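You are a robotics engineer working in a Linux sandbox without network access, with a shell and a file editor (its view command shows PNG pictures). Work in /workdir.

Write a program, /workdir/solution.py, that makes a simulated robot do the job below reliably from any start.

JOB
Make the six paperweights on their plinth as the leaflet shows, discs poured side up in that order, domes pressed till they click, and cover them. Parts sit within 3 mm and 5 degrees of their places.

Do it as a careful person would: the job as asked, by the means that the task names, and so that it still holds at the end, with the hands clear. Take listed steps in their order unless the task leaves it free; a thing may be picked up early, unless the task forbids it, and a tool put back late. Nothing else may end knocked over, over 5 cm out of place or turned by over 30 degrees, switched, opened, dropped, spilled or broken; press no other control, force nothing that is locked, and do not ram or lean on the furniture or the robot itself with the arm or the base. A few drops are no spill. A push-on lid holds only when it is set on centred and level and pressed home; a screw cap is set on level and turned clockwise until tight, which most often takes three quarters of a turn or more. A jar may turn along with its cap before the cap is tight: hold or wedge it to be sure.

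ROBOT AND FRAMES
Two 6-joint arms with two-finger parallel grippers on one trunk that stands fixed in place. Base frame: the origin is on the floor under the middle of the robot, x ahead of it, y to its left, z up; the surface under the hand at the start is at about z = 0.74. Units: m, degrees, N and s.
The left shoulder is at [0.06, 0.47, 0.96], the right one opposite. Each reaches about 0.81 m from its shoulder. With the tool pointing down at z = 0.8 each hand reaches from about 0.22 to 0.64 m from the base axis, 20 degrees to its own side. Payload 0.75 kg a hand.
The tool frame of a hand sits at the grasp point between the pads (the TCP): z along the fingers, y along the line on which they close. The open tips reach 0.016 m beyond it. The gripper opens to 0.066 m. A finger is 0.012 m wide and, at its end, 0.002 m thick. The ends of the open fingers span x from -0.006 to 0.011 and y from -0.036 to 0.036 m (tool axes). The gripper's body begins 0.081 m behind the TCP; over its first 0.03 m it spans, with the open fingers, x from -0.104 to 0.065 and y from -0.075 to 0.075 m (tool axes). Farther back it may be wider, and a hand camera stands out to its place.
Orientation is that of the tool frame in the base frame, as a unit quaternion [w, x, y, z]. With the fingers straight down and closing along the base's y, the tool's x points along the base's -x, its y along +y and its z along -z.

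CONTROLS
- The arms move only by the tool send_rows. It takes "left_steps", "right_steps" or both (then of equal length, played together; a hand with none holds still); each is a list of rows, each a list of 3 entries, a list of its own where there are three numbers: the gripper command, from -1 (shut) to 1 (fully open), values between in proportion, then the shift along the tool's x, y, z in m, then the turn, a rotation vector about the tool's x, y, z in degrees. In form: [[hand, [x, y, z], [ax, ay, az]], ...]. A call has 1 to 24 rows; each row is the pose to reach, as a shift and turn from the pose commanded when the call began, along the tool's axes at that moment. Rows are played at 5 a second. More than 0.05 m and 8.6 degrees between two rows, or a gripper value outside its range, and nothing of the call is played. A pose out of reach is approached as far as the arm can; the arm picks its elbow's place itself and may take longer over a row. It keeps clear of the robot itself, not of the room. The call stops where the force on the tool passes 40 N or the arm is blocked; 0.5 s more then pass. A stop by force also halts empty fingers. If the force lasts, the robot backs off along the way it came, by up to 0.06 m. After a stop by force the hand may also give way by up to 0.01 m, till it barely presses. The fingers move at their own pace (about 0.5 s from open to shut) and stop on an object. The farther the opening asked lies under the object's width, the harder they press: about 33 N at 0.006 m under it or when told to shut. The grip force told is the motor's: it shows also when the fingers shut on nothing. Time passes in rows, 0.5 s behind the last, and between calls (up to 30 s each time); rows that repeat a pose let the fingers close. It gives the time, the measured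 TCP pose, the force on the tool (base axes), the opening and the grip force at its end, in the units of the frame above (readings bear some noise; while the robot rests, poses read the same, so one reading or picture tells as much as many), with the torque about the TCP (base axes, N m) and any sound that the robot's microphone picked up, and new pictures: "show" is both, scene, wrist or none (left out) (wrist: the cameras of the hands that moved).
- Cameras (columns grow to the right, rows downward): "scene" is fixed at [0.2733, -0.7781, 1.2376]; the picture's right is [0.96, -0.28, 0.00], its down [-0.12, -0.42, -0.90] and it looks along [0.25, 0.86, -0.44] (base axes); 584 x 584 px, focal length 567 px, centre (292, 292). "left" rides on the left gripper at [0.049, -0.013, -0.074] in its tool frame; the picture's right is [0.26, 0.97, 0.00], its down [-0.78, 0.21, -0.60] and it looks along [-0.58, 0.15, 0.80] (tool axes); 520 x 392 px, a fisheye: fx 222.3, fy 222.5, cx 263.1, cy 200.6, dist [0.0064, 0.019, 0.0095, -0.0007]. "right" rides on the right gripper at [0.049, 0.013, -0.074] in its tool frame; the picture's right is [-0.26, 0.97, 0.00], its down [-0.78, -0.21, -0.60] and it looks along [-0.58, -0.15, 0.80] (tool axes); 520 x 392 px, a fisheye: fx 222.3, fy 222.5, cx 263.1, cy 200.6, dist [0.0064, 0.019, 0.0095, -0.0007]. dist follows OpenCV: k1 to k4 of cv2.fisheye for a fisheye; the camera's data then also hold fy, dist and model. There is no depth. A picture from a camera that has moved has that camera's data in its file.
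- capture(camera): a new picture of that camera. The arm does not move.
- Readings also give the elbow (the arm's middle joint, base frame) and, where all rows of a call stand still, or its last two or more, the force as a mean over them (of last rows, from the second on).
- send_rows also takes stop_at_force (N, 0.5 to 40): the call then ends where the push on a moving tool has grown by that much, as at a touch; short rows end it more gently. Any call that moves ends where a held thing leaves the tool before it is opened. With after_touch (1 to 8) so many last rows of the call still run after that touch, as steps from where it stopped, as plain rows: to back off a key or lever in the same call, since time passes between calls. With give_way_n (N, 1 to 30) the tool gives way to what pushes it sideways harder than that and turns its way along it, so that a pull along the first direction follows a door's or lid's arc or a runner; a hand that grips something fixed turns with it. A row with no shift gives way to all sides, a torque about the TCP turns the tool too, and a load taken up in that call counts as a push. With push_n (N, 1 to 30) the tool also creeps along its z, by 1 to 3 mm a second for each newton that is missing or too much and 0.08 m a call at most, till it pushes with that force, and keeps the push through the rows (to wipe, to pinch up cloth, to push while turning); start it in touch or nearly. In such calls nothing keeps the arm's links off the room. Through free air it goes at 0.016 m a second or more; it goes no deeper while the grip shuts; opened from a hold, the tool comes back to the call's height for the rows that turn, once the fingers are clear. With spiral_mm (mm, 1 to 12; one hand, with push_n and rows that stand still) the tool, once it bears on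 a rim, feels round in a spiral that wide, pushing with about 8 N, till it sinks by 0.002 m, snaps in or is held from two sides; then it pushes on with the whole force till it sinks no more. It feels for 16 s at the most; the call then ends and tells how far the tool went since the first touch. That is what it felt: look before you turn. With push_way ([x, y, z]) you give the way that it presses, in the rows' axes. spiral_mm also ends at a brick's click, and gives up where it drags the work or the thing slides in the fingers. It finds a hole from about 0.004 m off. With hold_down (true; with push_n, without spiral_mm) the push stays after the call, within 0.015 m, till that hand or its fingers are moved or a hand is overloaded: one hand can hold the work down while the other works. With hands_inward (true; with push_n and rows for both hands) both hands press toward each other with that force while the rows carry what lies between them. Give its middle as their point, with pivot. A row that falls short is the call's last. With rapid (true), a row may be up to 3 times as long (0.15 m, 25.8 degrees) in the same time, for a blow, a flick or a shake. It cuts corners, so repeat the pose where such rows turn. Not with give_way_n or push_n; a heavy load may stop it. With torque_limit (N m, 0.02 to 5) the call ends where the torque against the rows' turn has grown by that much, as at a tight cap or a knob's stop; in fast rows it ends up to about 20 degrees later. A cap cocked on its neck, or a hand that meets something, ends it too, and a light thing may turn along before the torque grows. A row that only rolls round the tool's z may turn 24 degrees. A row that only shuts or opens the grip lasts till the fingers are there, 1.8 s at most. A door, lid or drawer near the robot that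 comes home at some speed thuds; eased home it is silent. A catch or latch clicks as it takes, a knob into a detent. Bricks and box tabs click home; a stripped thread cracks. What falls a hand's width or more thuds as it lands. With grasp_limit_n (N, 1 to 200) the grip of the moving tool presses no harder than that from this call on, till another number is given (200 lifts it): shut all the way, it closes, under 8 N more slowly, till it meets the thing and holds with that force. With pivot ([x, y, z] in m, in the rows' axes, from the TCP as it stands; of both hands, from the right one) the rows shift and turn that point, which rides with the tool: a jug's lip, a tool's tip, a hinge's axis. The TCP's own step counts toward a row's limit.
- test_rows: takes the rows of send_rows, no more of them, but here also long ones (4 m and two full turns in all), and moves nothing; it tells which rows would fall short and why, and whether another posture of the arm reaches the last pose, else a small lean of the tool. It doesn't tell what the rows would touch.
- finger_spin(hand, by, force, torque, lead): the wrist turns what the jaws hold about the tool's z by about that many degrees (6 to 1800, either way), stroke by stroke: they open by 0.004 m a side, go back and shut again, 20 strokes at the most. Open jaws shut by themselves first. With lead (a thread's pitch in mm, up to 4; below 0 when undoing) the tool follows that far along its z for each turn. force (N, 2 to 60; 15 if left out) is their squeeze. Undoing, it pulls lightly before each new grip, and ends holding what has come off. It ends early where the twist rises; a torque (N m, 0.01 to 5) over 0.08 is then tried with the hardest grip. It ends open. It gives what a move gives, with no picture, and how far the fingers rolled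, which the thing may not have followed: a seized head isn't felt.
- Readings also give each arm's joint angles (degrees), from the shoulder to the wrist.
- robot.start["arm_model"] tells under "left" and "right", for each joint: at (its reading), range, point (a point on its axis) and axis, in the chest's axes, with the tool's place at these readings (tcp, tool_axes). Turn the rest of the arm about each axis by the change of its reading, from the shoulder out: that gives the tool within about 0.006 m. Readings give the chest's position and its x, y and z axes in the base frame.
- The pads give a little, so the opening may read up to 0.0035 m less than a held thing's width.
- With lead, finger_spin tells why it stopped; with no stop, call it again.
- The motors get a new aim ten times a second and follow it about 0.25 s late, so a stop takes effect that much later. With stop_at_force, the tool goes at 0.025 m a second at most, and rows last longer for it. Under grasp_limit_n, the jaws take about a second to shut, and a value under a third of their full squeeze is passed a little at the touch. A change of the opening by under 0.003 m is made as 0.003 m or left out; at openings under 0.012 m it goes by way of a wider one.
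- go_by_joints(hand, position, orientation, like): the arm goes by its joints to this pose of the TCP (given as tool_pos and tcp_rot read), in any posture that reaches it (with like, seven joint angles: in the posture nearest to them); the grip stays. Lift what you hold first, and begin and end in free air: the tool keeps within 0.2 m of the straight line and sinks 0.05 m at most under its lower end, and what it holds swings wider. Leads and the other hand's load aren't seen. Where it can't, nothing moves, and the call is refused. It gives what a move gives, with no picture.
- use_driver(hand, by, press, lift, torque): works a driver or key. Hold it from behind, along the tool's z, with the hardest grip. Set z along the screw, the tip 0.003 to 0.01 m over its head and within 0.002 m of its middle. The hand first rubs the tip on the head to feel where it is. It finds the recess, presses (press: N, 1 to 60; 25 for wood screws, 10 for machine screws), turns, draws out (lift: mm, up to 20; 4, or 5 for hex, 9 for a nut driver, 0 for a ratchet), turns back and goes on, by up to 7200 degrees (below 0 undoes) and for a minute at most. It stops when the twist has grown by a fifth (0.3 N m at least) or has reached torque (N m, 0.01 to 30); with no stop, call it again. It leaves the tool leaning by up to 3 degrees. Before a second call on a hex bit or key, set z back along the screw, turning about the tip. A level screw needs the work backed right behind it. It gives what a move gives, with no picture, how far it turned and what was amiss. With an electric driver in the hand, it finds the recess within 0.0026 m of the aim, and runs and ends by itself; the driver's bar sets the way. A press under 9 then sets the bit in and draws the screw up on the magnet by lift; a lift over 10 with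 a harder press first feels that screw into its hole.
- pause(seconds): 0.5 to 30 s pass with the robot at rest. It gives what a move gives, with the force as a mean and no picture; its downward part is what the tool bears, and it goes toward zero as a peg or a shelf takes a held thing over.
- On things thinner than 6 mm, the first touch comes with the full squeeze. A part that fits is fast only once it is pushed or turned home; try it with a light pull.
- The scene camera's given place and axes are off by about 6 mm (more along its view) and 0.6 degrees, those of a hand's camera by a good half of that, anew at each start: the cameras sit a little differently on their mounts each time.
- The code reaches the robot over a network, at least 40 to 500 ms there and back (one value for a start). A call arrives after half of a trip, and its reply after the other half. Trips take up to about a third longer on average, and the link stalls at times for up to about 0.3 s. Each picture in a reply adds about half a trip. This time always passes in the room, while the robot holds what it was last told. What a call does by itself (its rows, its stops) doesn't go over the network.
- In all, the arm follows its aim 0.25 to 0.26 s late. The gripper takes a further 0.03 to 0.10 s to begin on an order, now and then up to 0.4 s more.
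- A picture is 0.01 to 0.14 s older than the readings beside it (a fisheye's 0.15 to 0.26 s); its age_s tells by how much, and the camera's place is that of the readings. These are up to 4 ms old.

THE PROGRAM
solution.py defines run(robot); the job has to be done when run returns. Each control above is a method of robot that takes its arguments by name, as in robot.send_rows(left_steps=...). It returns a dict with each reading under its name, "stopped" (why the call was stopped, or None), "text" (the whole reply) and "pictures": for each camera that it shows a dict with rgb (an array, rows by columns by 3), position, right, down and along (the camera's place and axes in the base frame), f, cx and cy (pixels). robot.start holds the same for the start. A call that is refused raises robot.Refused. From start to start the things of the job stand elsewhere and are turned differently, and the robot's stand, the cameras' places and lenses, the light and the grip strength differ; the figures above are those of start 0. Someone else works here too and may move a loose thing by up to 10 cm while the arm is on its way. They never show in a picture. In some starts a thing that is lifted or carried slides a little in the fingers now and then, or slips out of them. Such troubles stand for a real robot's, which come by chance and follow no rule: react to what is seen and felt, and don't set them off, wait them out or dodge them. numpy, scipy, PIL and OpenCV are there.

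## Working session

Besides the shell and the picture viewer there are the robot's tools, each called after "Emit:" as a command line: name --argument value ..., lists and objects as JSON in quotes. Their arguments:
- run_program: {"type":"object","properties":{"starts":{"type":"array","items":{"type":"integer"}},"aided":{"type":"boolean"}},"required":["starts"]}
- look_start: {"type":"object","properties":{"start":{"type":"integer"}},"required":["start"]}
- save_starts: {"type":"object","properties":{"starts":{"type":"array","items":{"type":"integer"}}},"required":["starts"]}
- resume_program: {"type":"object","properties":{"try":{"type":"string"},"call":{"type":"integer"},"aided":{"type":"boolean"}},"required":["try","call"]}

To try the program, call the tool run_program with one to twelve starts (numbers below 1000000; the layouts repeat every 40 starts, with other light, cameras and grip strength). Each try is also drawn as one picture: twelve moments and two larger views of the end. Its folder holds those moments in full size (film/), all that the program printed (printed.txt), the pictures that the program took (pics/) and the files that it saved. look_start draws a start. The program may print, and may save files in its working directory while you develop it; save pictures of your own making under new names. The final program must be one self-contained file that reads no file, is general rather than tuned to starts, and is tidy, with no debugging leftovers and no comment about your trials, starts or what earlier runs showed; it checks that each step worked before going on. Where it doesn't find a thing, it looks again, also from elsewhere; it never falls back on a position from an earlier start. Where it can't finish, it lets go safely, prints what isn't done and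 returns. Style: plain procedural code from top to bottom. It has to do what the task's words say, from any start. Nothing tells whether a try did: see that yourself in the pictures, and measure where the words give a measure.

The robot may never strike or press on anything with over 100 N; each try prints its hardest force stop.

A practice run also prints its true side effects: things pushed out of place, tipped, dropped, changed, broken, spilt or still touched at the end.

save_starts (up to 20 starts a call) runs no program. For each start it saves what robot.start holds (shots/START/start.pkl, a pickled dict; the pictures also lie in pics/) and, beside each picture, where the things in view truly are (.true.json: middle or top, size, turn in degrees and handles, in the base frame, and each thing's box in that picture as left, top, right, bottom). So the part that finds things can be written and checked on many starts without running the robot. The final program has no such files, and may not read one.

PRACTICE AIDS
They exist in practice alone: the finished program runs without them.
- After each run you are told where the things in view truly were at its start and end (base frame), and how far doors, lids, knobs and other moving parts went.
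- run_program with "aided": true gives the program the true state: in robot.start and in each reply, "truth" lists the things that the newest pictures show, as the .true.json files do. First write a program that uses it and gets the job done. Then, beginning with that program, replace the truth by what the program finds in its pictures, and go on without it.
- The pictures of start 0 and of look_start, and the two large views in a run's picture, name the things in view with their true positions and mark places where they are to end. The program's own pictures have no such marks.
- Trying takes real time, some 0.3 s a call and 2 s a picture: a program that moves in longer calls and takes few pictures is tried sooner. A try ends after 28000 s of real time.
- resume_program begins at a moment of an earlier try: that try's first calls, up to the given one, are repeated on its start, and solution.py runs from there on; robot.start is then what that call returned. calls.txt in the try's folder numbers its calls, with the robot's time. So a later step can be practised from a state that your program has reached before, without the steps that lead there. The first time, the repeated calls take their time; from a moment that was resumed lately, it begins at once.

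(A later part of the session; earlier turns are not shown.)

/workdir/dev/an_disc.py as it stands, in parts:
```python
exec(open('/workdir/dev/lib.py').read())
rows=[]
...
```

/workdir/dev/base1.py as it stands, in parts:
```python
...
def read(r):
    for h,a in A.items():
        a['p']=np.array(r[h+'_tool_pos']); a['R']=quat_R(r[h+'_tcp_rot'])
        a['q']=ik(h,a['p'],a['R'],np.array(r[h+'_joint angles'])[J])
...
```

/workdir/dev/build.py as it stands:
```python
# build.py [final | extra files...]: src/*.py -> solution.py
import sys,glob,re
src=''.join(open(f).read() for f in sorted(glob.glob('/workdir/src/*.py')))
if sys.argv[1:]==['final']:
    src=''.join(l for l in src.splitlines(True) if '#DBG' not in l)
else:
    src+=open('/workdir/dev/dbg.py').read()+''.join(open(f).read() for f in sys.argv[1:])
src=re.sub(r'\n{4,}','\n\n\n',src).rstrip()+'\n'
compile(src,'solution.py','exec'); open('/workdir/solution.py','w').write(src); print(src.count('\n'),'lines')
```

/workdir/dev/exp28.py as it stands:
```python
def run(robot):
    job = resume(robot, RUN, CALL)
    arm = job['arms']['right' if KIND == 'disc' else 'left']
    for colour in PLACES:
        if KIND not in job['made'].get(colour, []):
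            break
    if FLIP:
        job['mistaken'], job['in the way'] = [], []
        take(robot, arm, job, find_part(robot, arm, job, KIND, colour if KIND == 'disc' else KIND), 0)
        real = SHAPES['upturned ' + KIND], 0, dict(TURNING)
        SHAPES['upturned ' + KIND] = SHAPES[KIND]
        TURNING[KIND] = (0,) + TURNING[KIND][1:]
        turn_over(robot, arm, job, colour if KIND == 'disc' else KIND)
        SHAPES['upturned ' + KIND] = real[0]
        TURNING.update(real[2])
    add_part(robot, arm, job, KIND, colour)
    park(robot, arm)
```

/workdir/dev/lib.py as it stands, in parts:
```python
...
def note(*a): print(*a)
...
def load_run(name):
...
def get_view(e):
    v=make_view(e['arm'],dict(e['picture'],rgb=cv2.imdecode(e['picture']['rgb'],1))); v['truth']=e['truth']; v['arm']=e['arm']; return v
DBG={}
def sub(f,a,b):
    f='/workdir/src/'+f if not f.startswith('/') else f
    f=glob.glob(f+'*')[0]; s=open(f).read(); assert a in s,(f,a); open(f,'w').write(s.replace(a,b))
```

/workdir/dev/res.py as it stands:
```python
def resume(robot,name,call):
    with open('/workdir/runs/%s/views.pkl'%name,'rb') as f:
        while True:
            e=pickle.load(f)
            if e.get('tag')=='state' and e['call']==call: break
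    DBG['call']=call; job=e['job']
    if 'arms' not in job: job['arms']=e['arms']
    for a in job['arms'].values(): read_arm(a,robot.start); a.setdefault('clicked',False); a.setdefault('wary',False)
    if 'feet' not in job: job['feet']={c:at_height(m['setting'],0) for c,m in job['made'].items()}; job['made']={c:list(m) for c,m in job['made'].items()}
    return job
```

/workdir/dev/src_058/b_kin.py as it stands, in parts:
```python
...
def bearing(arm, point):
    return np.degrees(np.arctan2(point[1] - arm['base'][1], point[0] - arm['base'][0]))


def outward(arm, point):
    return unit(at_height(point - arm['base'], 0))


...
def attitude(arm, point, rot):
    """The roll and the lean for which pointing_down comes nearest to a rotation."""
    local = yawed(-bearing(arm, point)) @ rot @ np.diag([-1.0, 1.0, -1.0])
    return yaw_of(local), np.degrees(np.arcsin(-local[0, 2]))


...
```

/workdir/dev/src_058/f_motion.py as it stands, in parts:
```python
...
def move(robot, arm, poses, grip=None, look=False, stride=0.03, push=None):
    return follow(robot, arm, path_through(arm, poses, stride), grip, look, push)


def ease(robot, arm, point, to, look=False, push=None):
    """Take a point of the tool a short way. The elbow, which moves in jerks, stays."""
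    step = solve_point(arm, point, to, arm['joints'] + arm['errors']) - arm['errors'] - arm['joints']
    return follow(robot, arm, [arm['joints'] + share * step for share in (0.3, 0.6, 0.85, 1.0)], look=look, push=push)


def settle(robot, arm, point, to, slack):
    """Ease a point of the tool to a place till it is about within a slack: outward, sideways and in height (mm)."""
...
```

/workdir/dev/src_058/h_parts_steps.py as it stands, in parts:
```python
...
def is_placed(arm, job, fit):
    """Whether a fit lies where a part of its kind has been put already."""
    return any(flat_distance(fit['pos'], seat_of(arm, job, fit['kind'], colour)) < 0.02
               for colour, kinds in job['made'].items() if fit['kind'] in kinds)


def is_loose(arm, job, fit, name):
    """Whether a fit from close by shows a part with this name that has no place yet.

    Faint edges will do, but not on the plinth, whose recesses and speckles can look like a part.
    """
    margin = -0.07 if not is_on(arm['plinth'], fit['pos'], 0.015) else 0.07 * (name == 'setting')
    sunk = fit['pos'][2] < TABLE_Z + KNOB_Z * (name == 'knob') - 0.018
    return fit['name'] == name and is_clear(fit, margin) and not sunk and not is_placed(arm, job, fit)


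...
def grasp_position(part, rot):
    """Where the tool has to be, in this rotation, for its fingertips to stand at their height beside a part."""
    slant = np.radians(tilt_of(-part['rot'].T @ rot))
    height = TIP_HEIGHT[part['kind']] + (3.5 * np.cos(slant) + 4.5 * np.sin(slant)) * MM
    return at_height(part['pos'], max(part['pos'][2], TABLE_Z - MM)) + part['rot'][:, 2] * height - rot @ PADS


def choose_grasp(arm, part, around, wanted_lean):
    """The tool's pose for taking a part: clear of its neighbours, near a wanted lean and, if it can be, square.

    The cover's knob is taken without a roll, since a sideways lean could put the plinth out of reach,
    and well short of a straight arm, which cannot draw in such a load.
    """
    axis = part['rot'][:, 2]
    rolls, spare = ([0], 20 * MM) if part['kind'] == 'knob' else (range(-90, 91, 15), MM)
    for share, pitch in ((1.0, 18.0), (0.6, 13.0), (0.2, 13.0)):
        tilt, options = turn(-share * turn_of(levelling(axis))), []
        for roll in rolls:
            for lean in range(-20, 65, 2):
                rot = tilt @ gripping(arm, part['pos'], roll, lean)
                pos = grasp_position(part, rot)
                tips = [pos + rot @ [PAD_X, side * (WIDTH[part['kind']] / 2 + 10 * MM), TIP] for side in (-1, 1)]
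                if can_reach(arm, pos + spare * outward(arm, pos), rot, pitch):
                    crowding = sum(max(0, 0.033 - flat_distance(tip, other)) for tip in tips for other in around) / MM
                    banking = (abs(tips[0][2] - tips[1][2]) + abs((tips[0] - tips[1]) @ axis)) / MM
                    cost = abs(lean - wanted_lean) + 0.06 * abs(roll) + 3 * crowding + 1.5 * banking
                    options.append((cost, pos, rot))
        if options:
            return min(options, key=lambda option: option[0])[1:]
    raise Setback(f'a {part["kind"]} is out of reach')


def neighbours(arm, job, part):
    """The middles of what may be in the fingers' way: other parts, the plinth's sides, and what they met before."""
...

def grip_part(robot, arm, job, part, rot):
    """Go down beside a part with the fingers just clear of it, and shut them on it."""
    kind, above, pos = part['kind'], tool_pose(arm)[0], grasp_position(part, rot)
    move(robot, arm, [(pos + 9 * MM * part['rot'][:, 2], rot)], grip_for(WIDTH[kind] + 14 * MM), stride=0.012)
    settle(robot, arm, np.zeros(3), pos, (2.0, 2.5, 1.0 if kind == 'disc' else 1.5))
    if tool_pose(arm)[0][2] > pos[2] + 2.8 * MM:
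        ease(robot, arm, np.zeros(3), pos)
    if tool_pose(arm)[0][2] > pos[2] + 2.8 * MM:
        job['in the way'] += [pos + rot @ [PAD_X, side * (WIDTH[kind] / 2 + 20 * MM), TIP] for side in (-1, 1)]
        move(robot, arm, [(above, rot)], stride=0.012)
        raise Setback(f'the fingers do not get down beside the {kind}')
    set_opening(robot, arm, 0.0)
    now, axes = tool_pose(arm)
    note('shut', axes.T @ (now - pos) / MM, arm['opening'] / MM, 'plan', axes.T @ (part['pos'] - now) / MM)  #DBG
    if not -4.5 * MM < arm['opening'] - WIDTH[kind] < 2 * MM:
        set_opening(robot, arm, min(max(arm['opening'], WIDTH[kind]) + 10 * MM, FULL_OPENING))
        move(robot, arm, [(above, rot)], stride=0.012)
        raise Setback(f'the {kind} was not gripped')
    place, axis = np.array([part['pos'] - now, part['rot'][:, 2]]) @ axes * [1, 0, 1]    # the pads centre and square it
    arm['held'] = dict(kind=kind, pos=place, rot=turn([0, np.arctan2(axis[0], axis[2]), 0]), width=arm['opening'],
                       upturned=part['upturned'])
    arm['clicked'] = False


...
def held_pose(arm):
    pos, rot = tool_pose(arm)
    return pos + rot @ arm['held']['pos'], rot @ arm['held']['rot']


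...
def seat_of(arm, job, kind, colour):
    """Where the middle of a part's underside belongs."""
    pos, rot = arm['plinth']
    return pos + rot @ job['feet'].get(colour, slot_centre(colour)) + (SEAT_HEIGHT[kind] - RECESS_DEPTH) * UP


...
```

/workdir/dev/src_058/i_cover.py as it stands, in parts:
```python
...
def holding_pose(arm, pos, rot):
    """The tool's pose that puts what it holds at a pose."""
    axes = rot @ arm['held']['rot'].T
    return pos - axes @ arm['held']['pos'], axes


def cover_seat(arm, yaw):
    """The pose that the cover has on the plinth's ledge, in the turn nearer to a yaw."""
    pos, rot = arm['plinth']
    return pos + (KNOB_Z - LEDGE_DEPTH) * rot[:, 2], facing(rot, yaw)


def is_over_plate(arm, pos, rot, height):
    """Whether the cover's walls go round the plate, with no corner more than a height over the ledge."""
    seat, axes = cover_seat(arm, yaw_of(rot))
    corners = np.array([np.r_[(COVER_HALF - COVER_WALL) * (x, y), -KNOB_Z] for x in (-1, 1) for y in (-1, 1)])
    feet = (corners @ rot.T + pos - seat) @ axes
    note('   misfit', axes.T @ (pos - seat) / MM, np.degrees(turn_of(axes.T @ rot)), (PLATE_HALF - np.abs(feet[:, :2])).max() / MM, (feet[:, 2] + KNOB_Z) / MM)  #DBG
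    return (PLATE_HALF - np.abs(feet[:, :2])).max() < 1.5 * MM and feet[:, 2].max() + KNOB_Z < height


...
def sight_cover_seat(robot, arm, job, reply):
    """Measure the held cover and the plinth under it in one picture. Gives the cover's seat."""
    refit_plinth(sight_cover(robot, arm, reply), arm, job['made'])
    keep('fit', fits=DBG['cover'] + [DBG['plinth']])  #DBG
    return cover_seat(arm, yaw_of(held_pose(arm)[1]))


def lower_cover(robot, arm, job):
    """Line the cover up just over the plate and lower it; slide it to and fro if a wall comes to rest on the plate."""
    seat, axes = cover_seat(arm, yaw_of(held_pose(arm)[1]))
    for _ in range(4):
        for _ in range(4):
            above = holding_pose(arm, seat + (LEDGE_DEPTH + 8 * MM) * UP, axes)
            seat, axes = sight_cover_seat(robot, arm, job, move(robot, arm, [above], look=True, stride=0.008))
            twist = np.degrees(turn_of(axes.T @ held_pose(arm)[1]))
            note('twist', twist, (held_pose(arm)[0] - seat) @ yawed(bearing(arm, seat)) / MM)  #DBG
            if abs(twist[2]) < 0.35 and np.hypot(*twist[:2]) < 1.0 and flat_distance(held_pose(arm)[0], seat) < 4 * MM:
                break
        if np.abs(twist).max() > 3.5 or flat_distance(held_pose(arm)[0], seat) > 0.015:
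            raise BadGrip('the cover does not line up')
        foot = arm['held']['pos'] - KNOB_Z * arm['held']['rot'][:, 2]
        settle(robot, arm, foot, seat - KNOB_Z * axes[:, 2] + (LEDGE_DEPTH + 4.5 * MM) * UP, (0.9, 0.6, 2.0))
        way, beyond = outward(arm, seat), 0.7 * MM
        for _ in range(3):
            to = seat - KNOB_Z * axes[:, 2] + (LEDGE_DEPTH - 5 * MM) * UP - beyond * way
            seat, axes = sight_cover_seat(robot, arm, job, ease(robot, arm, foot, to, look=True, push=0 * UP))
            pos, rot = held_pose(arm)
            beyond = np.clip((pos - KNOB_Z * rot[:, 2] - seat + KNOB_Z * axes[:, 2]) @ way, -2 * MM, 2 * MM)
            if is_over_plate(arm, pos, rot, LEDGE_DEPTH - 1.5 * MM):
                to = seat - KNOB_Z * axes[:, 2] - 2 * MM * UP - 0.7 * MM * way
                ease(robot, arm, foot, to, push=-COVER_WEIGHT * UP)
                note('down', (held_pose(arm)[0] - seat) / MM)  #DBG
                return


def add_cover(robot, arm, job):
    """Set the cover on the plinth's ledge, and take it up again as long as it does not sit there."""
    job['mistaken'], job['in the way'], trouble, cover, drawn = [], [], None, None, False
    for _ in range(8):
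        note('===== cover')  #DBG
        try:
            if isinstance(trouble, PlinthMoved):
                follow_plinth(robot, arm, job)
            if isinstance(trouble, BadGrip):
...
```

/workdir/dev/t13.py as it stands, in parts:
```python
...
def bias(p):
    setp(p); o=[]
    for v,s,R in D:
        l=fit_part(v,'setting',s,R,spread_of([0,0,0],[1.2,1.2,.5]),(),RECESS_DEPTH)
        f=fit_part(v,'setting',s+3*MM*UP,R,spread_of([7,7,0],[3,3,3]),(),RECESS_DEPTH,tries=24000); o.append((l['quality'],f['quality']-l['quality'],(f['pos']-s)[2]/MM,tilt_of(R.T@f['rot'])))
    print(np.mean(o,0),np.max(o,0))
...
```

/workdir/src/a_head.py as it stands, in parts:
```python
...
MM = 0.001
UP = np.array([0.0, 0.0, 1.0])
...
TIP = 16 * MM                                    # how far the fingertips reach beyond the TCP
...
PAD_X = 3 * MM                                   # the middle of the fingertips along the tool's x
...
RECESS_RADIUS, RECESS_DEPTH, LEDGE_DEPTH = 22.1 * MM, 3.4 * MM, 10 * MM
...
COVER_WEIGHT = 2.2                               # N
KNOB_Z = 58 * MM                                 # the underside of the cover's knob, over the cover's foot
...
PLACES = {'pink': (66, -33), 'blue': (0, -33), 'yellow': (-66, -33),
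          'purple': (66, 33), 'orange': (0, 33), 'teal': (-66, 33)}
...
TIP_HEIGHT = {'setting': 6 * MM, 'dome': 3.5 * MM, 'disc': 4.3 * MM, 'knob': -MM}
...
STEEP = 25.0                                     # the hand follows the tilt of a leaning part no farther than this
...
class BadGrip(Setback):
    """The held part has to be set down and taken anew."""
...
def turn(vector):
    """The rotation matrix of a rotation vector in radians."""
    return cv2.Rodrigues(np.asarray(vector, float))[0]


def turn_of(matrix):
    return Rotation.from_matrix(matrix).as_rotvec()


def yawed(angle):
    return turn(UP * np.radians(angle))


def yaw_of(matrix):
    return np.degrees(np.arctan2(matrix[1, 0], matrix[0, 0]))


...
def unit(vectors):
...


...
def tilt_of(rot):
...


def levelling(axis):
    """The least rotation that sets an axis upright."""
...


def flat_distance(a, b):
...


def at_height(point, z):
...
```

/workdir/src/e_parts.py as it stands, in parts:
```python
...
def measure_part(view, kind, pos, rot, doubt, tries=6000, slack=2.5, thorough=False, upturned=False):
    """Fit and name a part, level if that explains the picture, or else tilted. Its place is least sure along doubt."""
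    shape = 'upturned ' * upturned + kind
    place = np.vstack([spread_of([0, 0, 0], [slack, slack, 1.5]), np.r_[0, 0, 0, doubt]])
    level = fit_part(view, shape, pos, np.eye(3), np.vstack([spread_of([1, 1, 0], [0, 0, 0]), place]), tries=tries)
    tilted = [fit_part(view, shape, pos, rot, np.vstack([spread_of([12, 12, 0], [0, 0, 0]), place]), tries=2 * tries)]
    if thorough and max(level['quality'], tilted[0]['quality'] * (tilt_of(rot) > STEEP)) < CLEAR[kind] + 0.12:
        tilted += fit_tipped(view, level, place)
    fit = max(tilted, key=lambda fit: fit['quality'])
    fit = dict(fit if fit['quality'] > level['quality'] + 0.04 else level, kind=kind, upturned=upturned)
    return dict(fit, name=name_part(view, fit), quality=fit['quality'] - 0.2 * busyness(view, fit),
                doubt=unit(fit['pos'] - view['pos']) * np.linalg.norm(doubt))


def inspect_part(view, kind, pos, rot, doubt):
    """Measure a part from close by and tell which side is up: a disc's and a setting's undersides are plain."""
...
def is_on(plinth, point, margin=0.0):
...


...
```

```bash
cd /workdir; python3 - <<'E'
exec(open('/workdir/dev/lib.py').read())
sub('e_','''    fit = max(tilted, key=lambda fit: fit['quality'])
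    fit = dict(fit if fit['quality'] > level['quality'] + 0.04 else level, kind=kind, upturned=upturned)
''','''    fit = max(tilted, key=lambda fit: fit['quality'])
    margin = 0.04 + 0.001 * tilt_of(fit['rot']) * (kind == 'disc')          # a disc's swirls pass for edges
    fit = dict(fit if fit['quality'] > level['quality'] + margin else level, kind=kind, upturned=upturned)
''')
sub('h_','''    """Whether a fit lies where a part of its kind has been put already."""
    return any(flat_distance(fit['pos'], seat_of(arm, job, fit['kind'], colour)) < 0.02
               for colour, kinds in job['made'].items() if fit['kind'] in kinds)
''','''    """Whether a fit lies where a part of its name has been put already."""
    return any(flat_distance(fit['pos'], seat_of(arm, job, fit['kind'], colour)) < 0.02
               for colour, kinds in job['made'].items() if fit['kind'] in kinds and fit['name'] in kinds + [colour])
''')
sub('h_','''    margin = -0.07 if not is_on(arm['plinth'], fit['pos'], 0.015) else 0.07 * (name == 'setting')
''','''    margin = {'setting': 0.07, 'disc': -0.04}.get(fit['kind'], 0) if is_on(arm['plinth'], fit['pos'], 0.015) else -0.07
''')
sub('h_','''    slant = np.radians(tilt_of(-part['rot'].T @ rot))
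    height = TIP_HEIGHT[part['kind']] + (3.5 * np.cos(slant) + 4.5 * np.sin(slant)) * MM
''','''    slant, deeper = np.radians(tilt_of(-part['rot'].T @ rot)), np.clip(0.2 * (tilt_of(part['rot']) - STEEP), 0, 4)
    height = TIP_HEIGHT[part['kind']] + (3.5 * np.cos(slant) + 4.5 * np.sin(slant) - deeper) * MM
''')
sub('h_','''    axis = part['rot'][:, 2]
    rolls''','''    axis, most = part['rot'][:, 2], STEEP / max(STEEP, tilt_of(part['rot']))
    rolls''')
sub('h_','turn(-share * turn_of(levelling(axis)))','turn(-share * most * turn_of(levelling(axis)))')
sub('h_','''    grip_part(robot, arm, job, part, rot)
    job['mistaken'].pop()
''','''    grip_part(robot, arm, job, part, rot)
    job['mistaken'].pop()
    if tilt_of(part['rot']) > STEEP + 5 and kind != 'knob':
        raise BadGrip(f'the {kind} was taken aslant')
''')
E
cat > /tmp/c.py <<'E'
RUN='057_start132'; CALL=178; KIND='disc'; FLIP=False
E
python3 dev/build.py dev/res.py /tmp/c.py dev/exp28.py; cat > /tmp/t4.py <<'E'
exec(open('/workdir/dev/lib.py').read())
V,K=load_run('057_start132')
st=[k for k in K if k['tag']=='state' and k['call']==178][0]; job=st['job']; arm=job['arms']['right']
v=get_view(V[68]); pos=np.array([309.3,-45.9,767.5])*MM
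part=inspect_part(v,'disc',pos,np.eye(3),10*MM*unit(pos-v['pos']))
print(part['name'],part['quality'],part['pos']/MM,tilt_of(part['rot']),part['upturned'],is_loose(arm,job,part,'yellow'))
pos,rot=choose_grasp(arm,part,neighbours(arm,job,part),0)
print(pos/MM,attitude(arm,pos,rot),tilt_of(-rot),rot)
for side in (-1,1): 
    t=pos+rot@[PAD_X,side*22*MM,TIP]; print(t/MM, (t-part['pos'])@part['rot']/MM, [round(flat_distance(t,seat_of(arm,job,'setting',c))/MM) for c in PLACES])
print([ (pos+rot@[x*MM,y*MM,-81*MM])/MM for x in (-104,65) for y in (-75,75)])
E
python3 /tmp/t4.py
```

```text
1818 lines
yellow 0.7097008015282048 [309.5  -43.51 772.3 ] 46.35261275465888 False True
[304.98 -48.02 788.47] (np.float64(-31.240544329068875), np.float64(23.43487030129418)) 24.999999999965446 [[-0.8  -0.51  0.32]
 [-0.44  0.86  0.27]
 [-0.42  0.08 -0.91]]
[318.92 -63.86 771.04] [  9.48 -20.08   3.39] [79, 30, 63, 122, 97, 112]
[296.59 -26.09 774.4 ] [-11.48  18.5    0.49] [97, 31, 34, 114, 67, 69]
[array([399.89, -89.16, 899.37]), array([323.78,  39.58, 910.84]), array([ 264.92, -162.71,  829.13]), array([188.8 , -33.97, 840.59])]
```

Emit:
resume_program --try "057_start132" --call 178

```text
start 132: the program ran to its end; ended at 465 s after 26 calls; force stops 0; side effects: none; picture: runs/059_start132/film.png
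truly, at the start (base frame, m): slate plinth middle [0.485, 0.099, 0.752], turned 177.0 degrees; metal setting middle [0.472, 0.318, 0.758], turned -164.0 degrees; teal poured disc middle [0.505, -0.279, 0.759], turned -85.0 degrees; metal setting middle [0.503, 0.252, 0.758], turned -90.0 degrees; orange poured disc middle [0.563, -0.274, 0.759], turned -85.0 degrees; metal setting middle [0.575, 0.324, 0.758], turned -90.0 degrees; purple poured disc middle [0.494, -0.155, 0.759], turned -85.0 degrees; metal setting middle [0.575, 0.252, 0.758], turned -90.0 degrees; yellow poured disc middle [0.557, -0.212, 0.759], turned -85.0 degrees; metal setting middle [0.647, 0.324, 0.758], turned -90.0 degrees; blue poured disc middle [0.552, -0.15, 0.759], turned -85.0 degrees; metal setting middle [0.671, 0.209, 0.756], turned 108.0 degrees; pink poured disc middle [0.5, -0.217, 0.759], turned -85.0 degrees; clear cover middle [0.666, -0.267, 0.784], turned 90.0 degrees; glass dome middle [0.503, 0.468, 0.76], turned -90.0 degrees; glass dome middle [0.503, 0.396, 0.76], turned -90.0 degrees
truly, at the end (base frame, m): slate plinth middle [0.335, -0.002, 0.752], turned 179.0 degrees; metal setting middle [0.4, -0.036, 0.77], turned 157.0 degrees; teal poured disc middle [0.505, -0.279, 0.759], turned -85.0 degrees; metal setting middle [0.334, -0.035, 0.77], turned -126.0 degrees; orange poured disc middle [0.563, -0.274, 0.759], turned -85.0 degrees; metal setting middle [0.402, 0.031, 0.77], turned -119.0 degrees; purple poured disc middle [0.494, -0.155, 0.759], turned -85.0 degrees; metal setting middle [0.335, 0.033, 0.77], turned -125.0 degrees; yellow poured disc middle [0.269, -0.035, 0.775], turned -17.0 degrees; metal setting middle [0.269, -0.035, 0.77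], turned -143.0 degrees; blue poured disc middle [0.333, -0.035, 0.775], turned -60.0 degrees; metal setting middle [0.27, 0.034, 0.77], turned 89.0 degrees; pink poured disc middle [0.4, -0.036, 0.775], turned -63.0 degrees; clear cover middle [0.666, -0.267, 0.784], turned 90.0 degrees; glass dome middle [0.503, 0.468, 0.76], turned -90.0 degrees; glass dome middle [0.503, 0.396, 0.76], turned -90.0 degrees
```

```bash
cd /workdir; grep -v "   miss\|   plinth\|   foot" runs/059_start132/log.txt | cut -c1-200; echo; sed -n 1,400p runs/058_start122/log.txt | awk '/^c408 /,/^c441 /' | grep -v "   plinth" | cut -c1-200
```

```text
c178 v-1 ===== disc yellow
c179 v0 survey yellow ((yellow [309.3 -45.6 766.7] 0.568) (blue [329.2 -32.7 770.3] 0.496) (pink [394.5 -38.0 774.0] 0.581) (orange [449.4 -80.0 748.1] 0.294) (purple [475.7 -154.0 752.1] 0.451) (teal
c180 v1 closer yellow [309.0 -43.9 773.6] 0.72 47.6
c181 v2 hover yellow  0.798 52 [-1.40 0.03 2.52] [307.6 -43.8 776.2] tilt 50.2 (-31.2 23.4) 0.179
c185 v2 shut [-1.09 -0.33 0.21] 28.2 plan [2.05 0.19 17.1]
c185 v2 SETBACK the disc was taken aslant
c185 v2 ===== disc yellow
c191 v3 survey yellow ((yellow [317.6 -323.6 738.3] 0.873) (teal [498.4 -282.9 753.0] 0.786) (purple [491.6 -158.4 752.2] 0.799) (purple [245.2 -201.9 746.8] 0.387) (orange [553.1 -280.3 754.8] 0.59) 
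c192 v4 hover yellow  0.721 68 [-0.85 0.31 0.24] [316.8 -323.3 738.5] tilt 0.28 (5.44e-15 -0) 0.171
c195 v4 shut [0.99 0.29 0.96] 28.1 plan [1.93 -0.23 19.8]
c196 v5    held 0.676 69 [1.27 -0.23 19.8] tilt [-0.00 9.79 0.00]
c196 v5 gap disc yellow [0.88 0.98 29.1]
c197 v5 start 10.0 (0.223 9.9) [3.03 -0.41 16.5]
c200 v6    held 0.696 69 [1.07 -0.22 20.0] tilt [0.39 9.05 -0.03]
c200 v6 gap disc yellow [-0.65 -0.87 6.77]
c200 v6 stroke 1 along 0.651 off 1.1 depth 3.6 tilt 9.1
c203 v7 placed True disc yellow yellow (0.896 44 [-0.36 0.40 0.07] 1.71e-06) (0.915 44 [-0.56 0.05 0.83] 0.704)

c408 v7    miss [-0.06 0.20 -0.17 0.37 0.62 0.28] [-1.14 1.10 -0.41] (2.2 0.3 1.3)
c408 v8    hangs 0.527 0.71 56 [6.55 0.09 15.4] [-0.10 0.02 0.29]
c408 v8 twist [-0.06 -0.82 0.08] [-0.71 1.25 17.2]
c409 v8    miss [-0.08 -0.01 0.25 -0.01 0.12 -0.57] [-1.68 -0.37 -1.21] (0.1 -0.2 0.7)
c410 v8    miss [-0.00 0.09 0.08 -0.08 0.12 0.33] [-1.07 0.02 -1.37] (12.5 12.6 -7.1)
c411 v8    miss [-0.05 0.11 -0.00 -0.00 0.27 -0.03] [-1.08 -0.06 -0.99] (7.3 8.4 -7.7)
c412 v8    miss [-0.03 0.07 0.02 0.00 0.26 0.01] [-1.07 0.05 -0.74] (3.5 3.8 -7.9)
c413 v8    miss [-0.01 0.03 -0.02 0.02 0.29 0.02] [-0.91 0.34 -0.19] (3.6 3.5 -7.9)
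c414 v8    miss [0.02 -0.21 0.00 0.26 -0.04 -0.06] [0.86 0.77 2.33] (-3.7 -3.3 4.2)
c414 v9    hangs 0.54 0.653 59 [6.50 -0.05 15.5] [1.58 0.24 -0.01]
c414 v9    misfit [-0.30 -1.50 7.41] [1.56 -0.26 -0.42] -0.668 [5.18 8.79 6.06 9.68]
c415 v9    miss [0.14 -0.20 0.00 0.10 0.02 0.03] [0.47 1.53 2.02] (-5.1 -6.3 4.3)
c415 v10    hangs 0.515 0.663 55 [6.68 0.20 15.1] [0.35 0.02 0.45]
c415 v10    misfit [0.00 -1.51 7.21] [1.86 -0.23 0.02] -1.1 [4.68 9.00 5.48 9.80]
c416 v10    miss [0.22 -0.12 -0.10 0.04 0.15 0.02] [0.35 2.24 1.73] (-5.9 -5.9 4.9)
c416 v11    hangs 0.507 0.64 55 [6.54 0.12 15.4] [0.33 0.02 -0.26]
c416 v11    misfit [-0.08 -2.00 6.72] [2.19 -0.28 -0.30] -0.712 [3.74 8.83 4.69 9.78]
c417 v11    miss [-0.05 0.37 -0.25 -0.03 0.50 0.32] [-1.09 0.05 -2.17] (12.7 15.5 -8.7)
c417 v12    hangs 0.502 0.692 56 [6.47 0.09 15.5] [0.48 0.09 -0.19]
c417 v12 twist [0.56 -0.73 -0.20] [-1.08 0.22 15.7]
c418 v12    miss [-0.03 0.04 0.49 0.33 -0.27 -0.50] [-1.34 0.56 -2.35] (0.6 0.6 1.3)
c419 v12    miss [0.00 0.22 0.01 -0.02 0.07 0.18] [-0.73 0.15 -2.10] (1.6 2.6 -10.1)
c420 v12    miss [-0.07 0.07 -0.11 0.10 -0.05 -0.06] [0.70 -0.57 0.05] (11.2 14.0 -8.4)
c421 v12    miss [-0.08 -0.52 0.08 -0.09 0.05 -0.13] [0.41 -1.03 4.37] (-6.1 -8.8 8.6)
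c421 v13    hangs 0.504 0.603 54 [6.56 0.14 15.1] [-0.61 -0.10 0.39]
c421 v13    misfit [-1.26 0.81 9.93] [-0.21 -0.26 -0.21] -0.264 [9.72 9.22 10.6 10.1]
c422 v13    miss [-0.18 -0.42 -0.07 0.09 0.18 0.01] [0.78 -1.46 4.43] (-0.1 -3.2 7.2)
c422 v14    hangs 0.523 0.664 55 [6.68 0.17 15.0] [0.06 -0.19 0.15]
c422 v14    misfit [-1.80 0.48 9.83] [-0.22 -0.48 -0.19] 0.0445 [9.25 8.75 10.9 10.4]
c423 v14    miss [-0.10 -0.34 -0.13 0.09 -0.16 0.21] [1.97 -1.18 3.92] (-7.3 -10.3 4.9)
c423 v15    hangs 0.508 0.644 54 [6.57 0.12 15.1] [0.24 -0.42 -0.03]
c423 v15    misfit [-2.45 -0.06 8.86] [-0.07 -1.00 -0.44] 0.473 [7.21 7.05 10.7 10.5]
c424 v15    miss [-0.05 0.13 0.01 0.33 0.12 -0.19] [-0.32 0.58 -0.79] (13.3 14.8 -8.2)
c424 v16    hangs 0.507 0.708 54 [6.56 0.11 15.1] [0.12 -0.07 0.19]
c424 v16 twist [0.08 -0.09 0.15] [-0.16 0.93 17.0]
c425 v16    miss [-0.01 -0.07 0.32 -0.27 -0.22 -0.10] [-1.15 -0.85 -1.41] (0.5 0.8 2.0)
c426 v16    miss [0.02 0.08 0.02 0.04 -0.01 0.28] [-0.17 0.31 -0.79] (9.7 11.1 -8.7)
c427 v16    miss [0.01 -0.24 0.03 0.31 0.08 -0.26] [0.49 0.92 2.59] (-2.0 -2.4 5.0)
c427 v17    hangs 0.52 0.665 52 [6.59 0.05 15.1] [1.18 0.07 0.02]
c427 v17    misfit [0.39 -1.24 8.00] [1.51 -0.11 -0.29] -0.653 [6.07 9.59 6.45 9.96]
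c428 v17    miss [0.14 -0.27 -0.02 -0.09 0.31 0.17] [-0.40 1.42 2.56] (-7.0 -8.0 4.8)
c428 v18    hangs 0.495 0.687 52 [6.58 0.05 15.1] [0.41 -0.02 0.11]
c428 v18    misfit [0.46 -1.73 7.55] [1.99 -0.05 -0.28] -0.663 [5.20 9.81 5.36 9.97]
c429 v18    miss [0.13 -0.20 -0.10 -0.06 0.33 0.09] [-0.16 1.43 2.27] (-8.8 -9.0 4.9)
c429 v19    hangs 0.484 0.695 51 [6.52 0.05 15.1] [0.23 -0.03 -0.19]
c429 v19    misfit [0.44 -1.90 7.22] [2.14 -0.16 -0.34] -0.504 [4.51 9.49 5.03 10.0]
c430 v19    miss [0.03 -0.06 0.26 0.04 -0.03 -0.08] [-1.08 0.61 -0.72] (10.3 14.2 -9.3)
c430 v20    hangs 0.497 0.722 51 [6.71 0.19 14.8] [0.10 0.07 0.37]
c430 v20 twist [0.05 0.07 0.35] [-1.46 0.45 17.1]
c431 v20    miss [-0.07 0.03 0.29 0.31 0.06 -0.23] [-1.33 0.41 -1.21] (-9.4 -10.2 -1.6)
c431 v21    hangs 0.499 0.707 51 [6.73 0.20 14.7] [0.03 0.02 0.12]
c431 v21 twist [0.03 -0.42 0.20] [-1.20 0.42 16.7]
c432 v21    miss [0.09 0.19 -0.67 -0.24 0.18 0.51] [2.26 -0.03 1.31] (-5.6 -9.1 0.4)
c433 v21    miss [0.03 -0.03 -0.03 0.24 -0.28 -0.22] [1.36 0.35 0.76] (-0.8 -0.3 0.3)
c434 v21    miss [-0.08 0.03 0.08 0.02 0.43 -0.08] [-1.80 0.06 -0.61] (-4.7 -4.9 0.3)
c435 v21    miss [0.00 0.05 -0.07 -0.21 0.02 0.39] [-0.07 -0.47 -0.46] (6.2 7.2 -10.3)
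c436 v21    miss [-0.12 -0.35 -0.02 0.16 0.34 -0.21] [-0.02 -0.38 3.67] (-6.0 -9.9 5.3)
c436 v22    hangs 0.496 0.7 52 [6.46 0.02 15.1] [-0.17 -0.03 0.02]
c436 v22    misfit [-1.01 -0.22 9.14] [0.00 -1.04 -0.21] -0.927 [7.35 7.36 10.9 11.0]
c437 v22    miss [-0.13 -0.40 -0.01 0.14 0.40 0.01] [-0.20 -0.50 4.02] (-5.5 -11.0 7.7)
c437 v23    hangs 0.49 0.688 52 [6.54 0.14 14.9] [0.10 -0.03 0.09]
c437 v23    misfit [-1.12 -0.11 9.05] [-0.01 -1.07 -0.29] -0.876 [7.21 7.19 10.9 10.9]
c438 v23    miss [-0.07 -0.36 -0.09 -0.00 0.39 0.10] [0.02 -0.30 3.87] (-3.4 -6.5 7.1)
c438 v24    hangs 0.506 0.69 51 [6.57 0.08 15.1] [0.15 -0.19 -0.01]
c438 v24    misfit [-1.40 -0.27 8.64] [0.13 -1.34 -0.38] -0.705 [6.16 6.48 10.8 11.1]
c440 v24    miss [0.02 -0.30 0.16 -0.23 -0.19 0.01] [0.07 -0.62 1.64] (3.8 4.5 -7.2)
c441 v24    miss [-0.02 0.13 -0.31 0.07 0.33 -0.19] [-0.01 0.06 0.41] (-11.0 -17.2 -3.2)
```

```bash
cd /workdir; for d in runs/051_start* runs/054_start* runs/057_start*; do echo -n "$(basename $d): "; awk '/===== cover/{f=1} f' $d/log.txt | awk '/===== cover/{printf "| "} / hover /{l=$(NF-1)} / shut /{printf "G%s ", l} / twist /{printf "t"} /misfit/{printf "m"} / down /{printf " DOWN "} /SETBACK/{printf " SB "} / level /{printf " L"}'; echo; done
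```

```text
051_start80: | G12.0) tm DOWN  Lm
051_start84: | G18.0) tm DOWN  Lm
051_start86: | G8.0) tm DOWN  Lm
051_start87: |  DOWN  SB | G8.5) ttttmmmttttmmmt SB | G8.5) ttttmmmttmmmtmmmtmmm Lm
051_start88: | G22.0) tm DOWN  Lm
051_start89: | G12.0) tmmmtm DOWN  Lm
051_start90: | G8.0) tm DOWN  Lm
051_start91: | G2.0) tm DOWN  Lm| G-0) tm DOWN  Lm
051_start93: | G40.0) | G26.0) tm DOWN  Lm
051_start95: | G20.0) ttttm DOWN  Lm
051_start96: | G22.0) tm DOWN  Lm
051_start97: | G10.0)  SB |  SB | G8.0) ttm DOWN  Lm
054_start120: | G12.0) tm DOWN  Lm
054_start121: | G18.0) tmm DOWN  Lm
054_start122: | G36.0)  SB |  SB |  SB |  SB |  SB |  SB |  SB |  SB  SB  SB  SB 
054_start123: | G32.0) | G20.0) tttm DOWN  Lm
054_start124: | G16.0) tm DOWN  Lm
054_start125: | G10.0) tm DOWN  Lm
054_start126: | G9.3) tm DOWN  Lm
054_start127: | G8.0) tm DOWN  Lm
054_start128: | G22.0) ttm DOWN  Lm
054_start129: 
054_start98: | G20.0) ttmmmtmm DOWN  Lm
054_start99: | G26.0) | G14.0) ttm DOWN  Lm
057_start129: | G14.0) tm DOWN  Lm
057_start130: | G8.0) tm DOWN  Lm
057_start131: | G2.0) tm DOWN  Lm
057_start132: 
057_start133: | G38.0) | G26.0) tm DOWN  Lm
057_start134: | G10.0) tm DOWN  Lm
057_start135: | G20.0) tm DOWN  Lm
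057_start136: | G22.0) tm DOWN  Lm
057_start137: | G10.0) tm DOWN  Lm
057_start138: | G18.0) ttmmmtmmmtmm DOWN  Lm
057_start139: | G26.0) | G14.0) ttm DOWN  Lm
057_start162: | G36.0)  SB |  SB |  SB |  SB |  SB |  SB |  SB |  SB  SB  SB  SB 
```

```bash
cd /workdir; python3 - <<'E'
exec(open('/workdir/dev/lib.py').read())
s=open('/workdir/src/i_cover.py').read()
a=s.index('def lower_cover'); b=s.index('def add_cover')
new='''def foot_of(pos, rot):
    """The middle between the lower edges of the cover's walls."""
    return pos - KNOB_Z * rot[:, 2]


def lower_cover(robot, arm, job):
    """Line the cover up just over the plate and lower it. If a wall rests on the plate, try farther to that side."""
    seat, axes = cover_seat(arm, yaw_of(held_pose(arm)[1]))
    aside = np.zeros(3)
    for _ in range(4):
        for _ in range(4):
            above = holding_pose(arm, seat + (LEDGE_DEPTH + 8 * MM) * UP, axes)
            seat, axes = sight_cover_seat(robot, arm, job, move(robot, arm, [above], look=True, stride=0.008))
            twist = np.degrees(turn_of(axes.T @ held_pose(arm)[1]))
            note('twist', twist, (held_pose(arm)[0] - seat) @ yawed(bearing(arm, seat)) / MM)  #DBG
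            if abs(twist[2]) < 0.35 and np.hypot(*twist[:2]) < 1.0 and flat_distance(held_pose(arm)[0], seat) < 4 * MM:
                break
        if np.abs(twist).max() > 3.5 or flat_distance(held_pose(arm)[0], seat) > 0.015:
            raise BadGrip('the cover does not line up')
        foot, way, beyond = foot_of(arm['held']['pos'], arm['held']['rot']), outward(arm, seat), 0.7 * MM
        settle(robot, arm, foot, foot_of(seat, axes) + aside + (LEDGE_DEPTH + 4.5 * MM) * UP, (0.9, 0.6, 2.0))
        for _ in range(3):
            to = foot_of(seat, axes) + aside + (LEDGE_DEPTH - 5 * MM) * UP - beyond * way
            seat, axes = sight_cover_seat(robot, arm, job, ease(robot, arm, foot, to, look=True, push=0 * UP))
            pos, rot = held_pose(arm)
            beyond = np.clip((foot_of(pos, rot) - foot_of(seat, axes) - aside) @ way, -2 * MM, 2 * MM)
            if is_over_plate(arm, pos, rot, LEDGE_DEPTH - 1.5 * MM):
                to = foot_of(seat, axes) + aside - 2 * MM * UP - 0.7 * MM * way
                ease(robot, arm, foot, to, push=-COVER_WEIGHT * UP)
                note('down', (held_pose(arm)[0] - seat) / MM)  #DBG
                return
        aside += 1.1 * MM * unit(at_height(axes[:, 2] - rot[:, 2], 0))
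        note('aside', aside @ axes / MM)  #DBG


'''
open('/workdir/src/i_cover.py','w').write(s[:a]+new+s[b:])
E
echo "RUN='054_start122'; CALL=386" > /tmp/c.py; python3 dev/build.py dev/res.py /tmp/c.py dev/exp17.py
```

```text
1814 lines
```

Emit:
resume_program --try "054_start122" --call 386

```text
start 122: the program ran to its end; ended at 1024 s after 54 calls; force stops 0; side effects: none; picture: runs/060_start122/film.png
truly, at the start (base frame, m): slate plinth middle [0.533, 0.018, 0.752], turned -162.0 degrees; metal setting middle [0.553, 0.274, 0.758], turned -90.0 degrees; teal poured disc middle [0.54, -0.307, 0.759], turned -90.0 degrees; metal setting middle [0.553, 0.202, 0.758], turned -90.0 degrees; orange poured disc middle [0.598, -0.307, 0.759], turned -90.0 degrees; metal setting middle [0.625, 0.274, 0.758], turned -90.0 degrees; purple poured disc middle [0.54, -0.183, 0.759], turned -90.0 degrees; metal setting middle [0.634, 0.192, 0.758], turned 149.0 degrees; yellow poured disc middle [0.598, -0.245, 0.759], turned -90.0 degrees; metal setting middle [0.697, 0.274, 0.758], turned -90.0 degrees; blue poured disc middle [0.598, -0.183, 0.759], turned -90.0 degrees; metal setting middle [0.725, 0.194, 0.758], turned 44.0 degrees; pink poured disc middle [0.54, -0.245, 0.759], turned -90.0 degrees; clear cover middle [0.723, -0.245, 0.784], turned -90.0 degrees; glass dome middle [0.521, 0.418, 0.76], turned -135.0 degrees; glass dome middle [0.508, 0.343, 0.758], turned 126.0 degrees
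truly, at the end (base frame, m): slate plinth middle [0.33, 0.002, 0.752], turned -157.0 degrees; metal setting middle [0.256, 0.006, 0.77], turned -135.0 degrees; teal poured disc middle [0.404, -0.002, 0.775], turned -56.0 degrees; metal setting middle [0.317, 0.031, 0.77], turned -120.0 degrees; orange poured disc middle [0.343, -0.029, 0.775], turned -50.0 degrees; metal setting middle [0.38, 0.057, 0.77], turned -124.0 degrees; purple poured disc middle [0.284, -0.054, 0.775], turned -14.0 degrees; metal setting middle [0.283, -0.054, 0.77], turned 107.0 degrees; yellow poured disc middle [0.38, 0.058, 0.775], turned -55.0 degrees; metal setting middle [0.343, -0.028, 0.77], turned -133.0 degrees; blue poured disc middle [0.317, 0.031, 0.775], turned -55.0 degrees; metal setting middle [0.403, -0.002, 0.77], turned 3.0 degrees; pink poured disc middle [0.255, 0.006, 0.775], turned -48.0 degrees; clear cover middle [0.329, 0.001, 0.791], turned 23.0 degrees; glass dome middle [0.256, 0.006, 0.784], turned 167.0 degrees; glass dome middle [0.317, 0.031, 0.784], turned 70.0 degrees
```

```bash
cd /workdir; grep -v "   miss\|hangs\|plinth" runs/060_start122/log.txt | cut -c1-160
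```

```text
c386 v-1 ===== cover
c387 v0 survey knob ((knob [719.9 -242.1 806.8] 0.722))
c388 v1 cover knob 0.62 [721.1 -243.6 805.9] [1.06 1.46] 90.7 0.397 237 (0.246 0.193 0.201 0.198 0.202 0.21 0.221 0.221 0.642 0.634 0.636 0.626 0.222 0.22 0.217
c389 v2 hover knob  0.607 94 [-0.45 -0.56 0.99] [721.1 -243.9 806.5] tilt 0.519 (2.38e-16 42.0) 0.122
c392 v2 shut [0.54 0.28 0.35] 21.0 plan [5.56 -0.29 15.6]
c396 v2 ===== cover
c397 v3 survey knob ((knob [680.2 -247.9 802.5] 0.771))
c398 v4 cover knob 0.675 [679.4 -248.4 804.9] [1.03 1.32] 90.7 0.781 225 (0.3 0.301 0.184 0.179 0.193 0.184 0.198 0.186 0.644 0.648 0.649 0.212 0.225 0.215 0.22
c399 v5 hover knob  0.618 88 [0.21 -0.05 0.75] [679.6 -248.2 805.4] tilt 0.295 (1.31e-15 28.0) 0.136
c402 v5 shut [-0.14 0.32 0.18] 21.0 plan [5.11 -0.35 16.0]
c405 v8 twist [0.20 -0.37 -0.22] [-0.05 1.52 18.5]
c409 v9    misfit [-0.75 0.33 9.88] [-0.05 -0.37 -0.23] -0.819 [9.29 9.17 10.6 10.5]
c410 v10    misfit [-0.74 0.16 9.78] [-0.09 -0.37 -0.16] -0.943 [9.24 9.04 10.5 10.3]
c411 v11    misfit [-0.80 0.05 9.80] [-0.16 -0.21 -0.19] -0.693 [9.62 9.25 10.3 9.98]
c411 v11 aside [0.87 -0.67 0.00]
c412 v12 twist [0.05 -0.42 -0.40] [-0.67 1.00 15.8]
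c413 v13 twist [-0.13 -0.36 0.10] [-0.63 0.33 17.9]
c415 v14    misfit [-0.33 -0.63 8.22] [1.05 -0.79 -0.12] -0.843 [5.64 8.08 8.38 10.8]
c416 v15    misfit [0.09 -1.64 7.20] [1.75 -0.45 0.11] -0.811 [4.41 8.47 5.98 10.0]
c417 v16    misfit [0.02 -1.89 6.70] [1.91 -0.45 0.26] -0.71 [3.73 8.15 5.32 9.75]
c417 v16 aside [1.13 0.40 0.01]
c418 v17 twist [0.65 0.03 -0.49] [-0.17 1.58 17.4]
c419 v18 twist [0.24 -0.02 -0.38] [-0.07 -0.18 17.7]
c420 v19 twist [-0.03 -0.18 -0.42] [0.44 -0.42 17.8]
c421 v20 twist [-0.03 -0.23 0.28] [-0.68 0.72 17.4]
c423 v21    misfit [0.62 0.69 5.82] [0.90 -0.79 -1.21] 2.2 [3.42 5.54 6.13 8.25]
c424 v22    misfit [0.90 0.72 3.79] [1.13 -0.81 -0.92] 2.0 [1.11 3.74 3.88 6.51]
c425 v23    misfit [0.33 -0.37 4.22] [1.11 -0.72 -1.49] 1.9 [1.72 4.33 4.15 6.76]
c425 v23 aside [1.73 1.32 0.02]
c426 v24 twist [0.19 0.15 -0.48] [0.70 0.35 18.1]
c427 v25 twist [-0.05 -0.17 0.50] [0.31 0.71 17.8]
c428 v26 twist [-0.28 0.26 0.09] [0.59 0.42 18.9]
c433 v27    misfit [-0.57 3.15 5.57] [-1.56 -1.47 -0.25] 0.487 [4.85 1.25 9.98 6.37]
c434 v28    misfit [-0.08 2.28 3.85] [-1.41 -1.23 -0.02] -0.275 [3.38 0.10 7.65 4.37]
c435 v28 down [-0.25 -0.83 -0.16]
c438 v29 cover knob 0.681 [326.7 2.56 813.1] [0.50 0.98] -156.3 0.331 206 (0.705)
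c438 v29 level 0.724 0.705
c438 v29    misfit [0.83 0.42 -0.56] [0.11 0.06 0.20] -0.506 [-0.58 -0.32 -0.80 -0.54]
```

```bash
cd /workdir; python3 - <<'E'
exec(open('/workdir/dev/lib.py').read())
sub('i_',".max() < 1.5 * MM and feet",".max() < 2.5 * MM and feet")
E
python3 dev/build.py; cp -r src dev/src_061
```

```text
1797 lines
```

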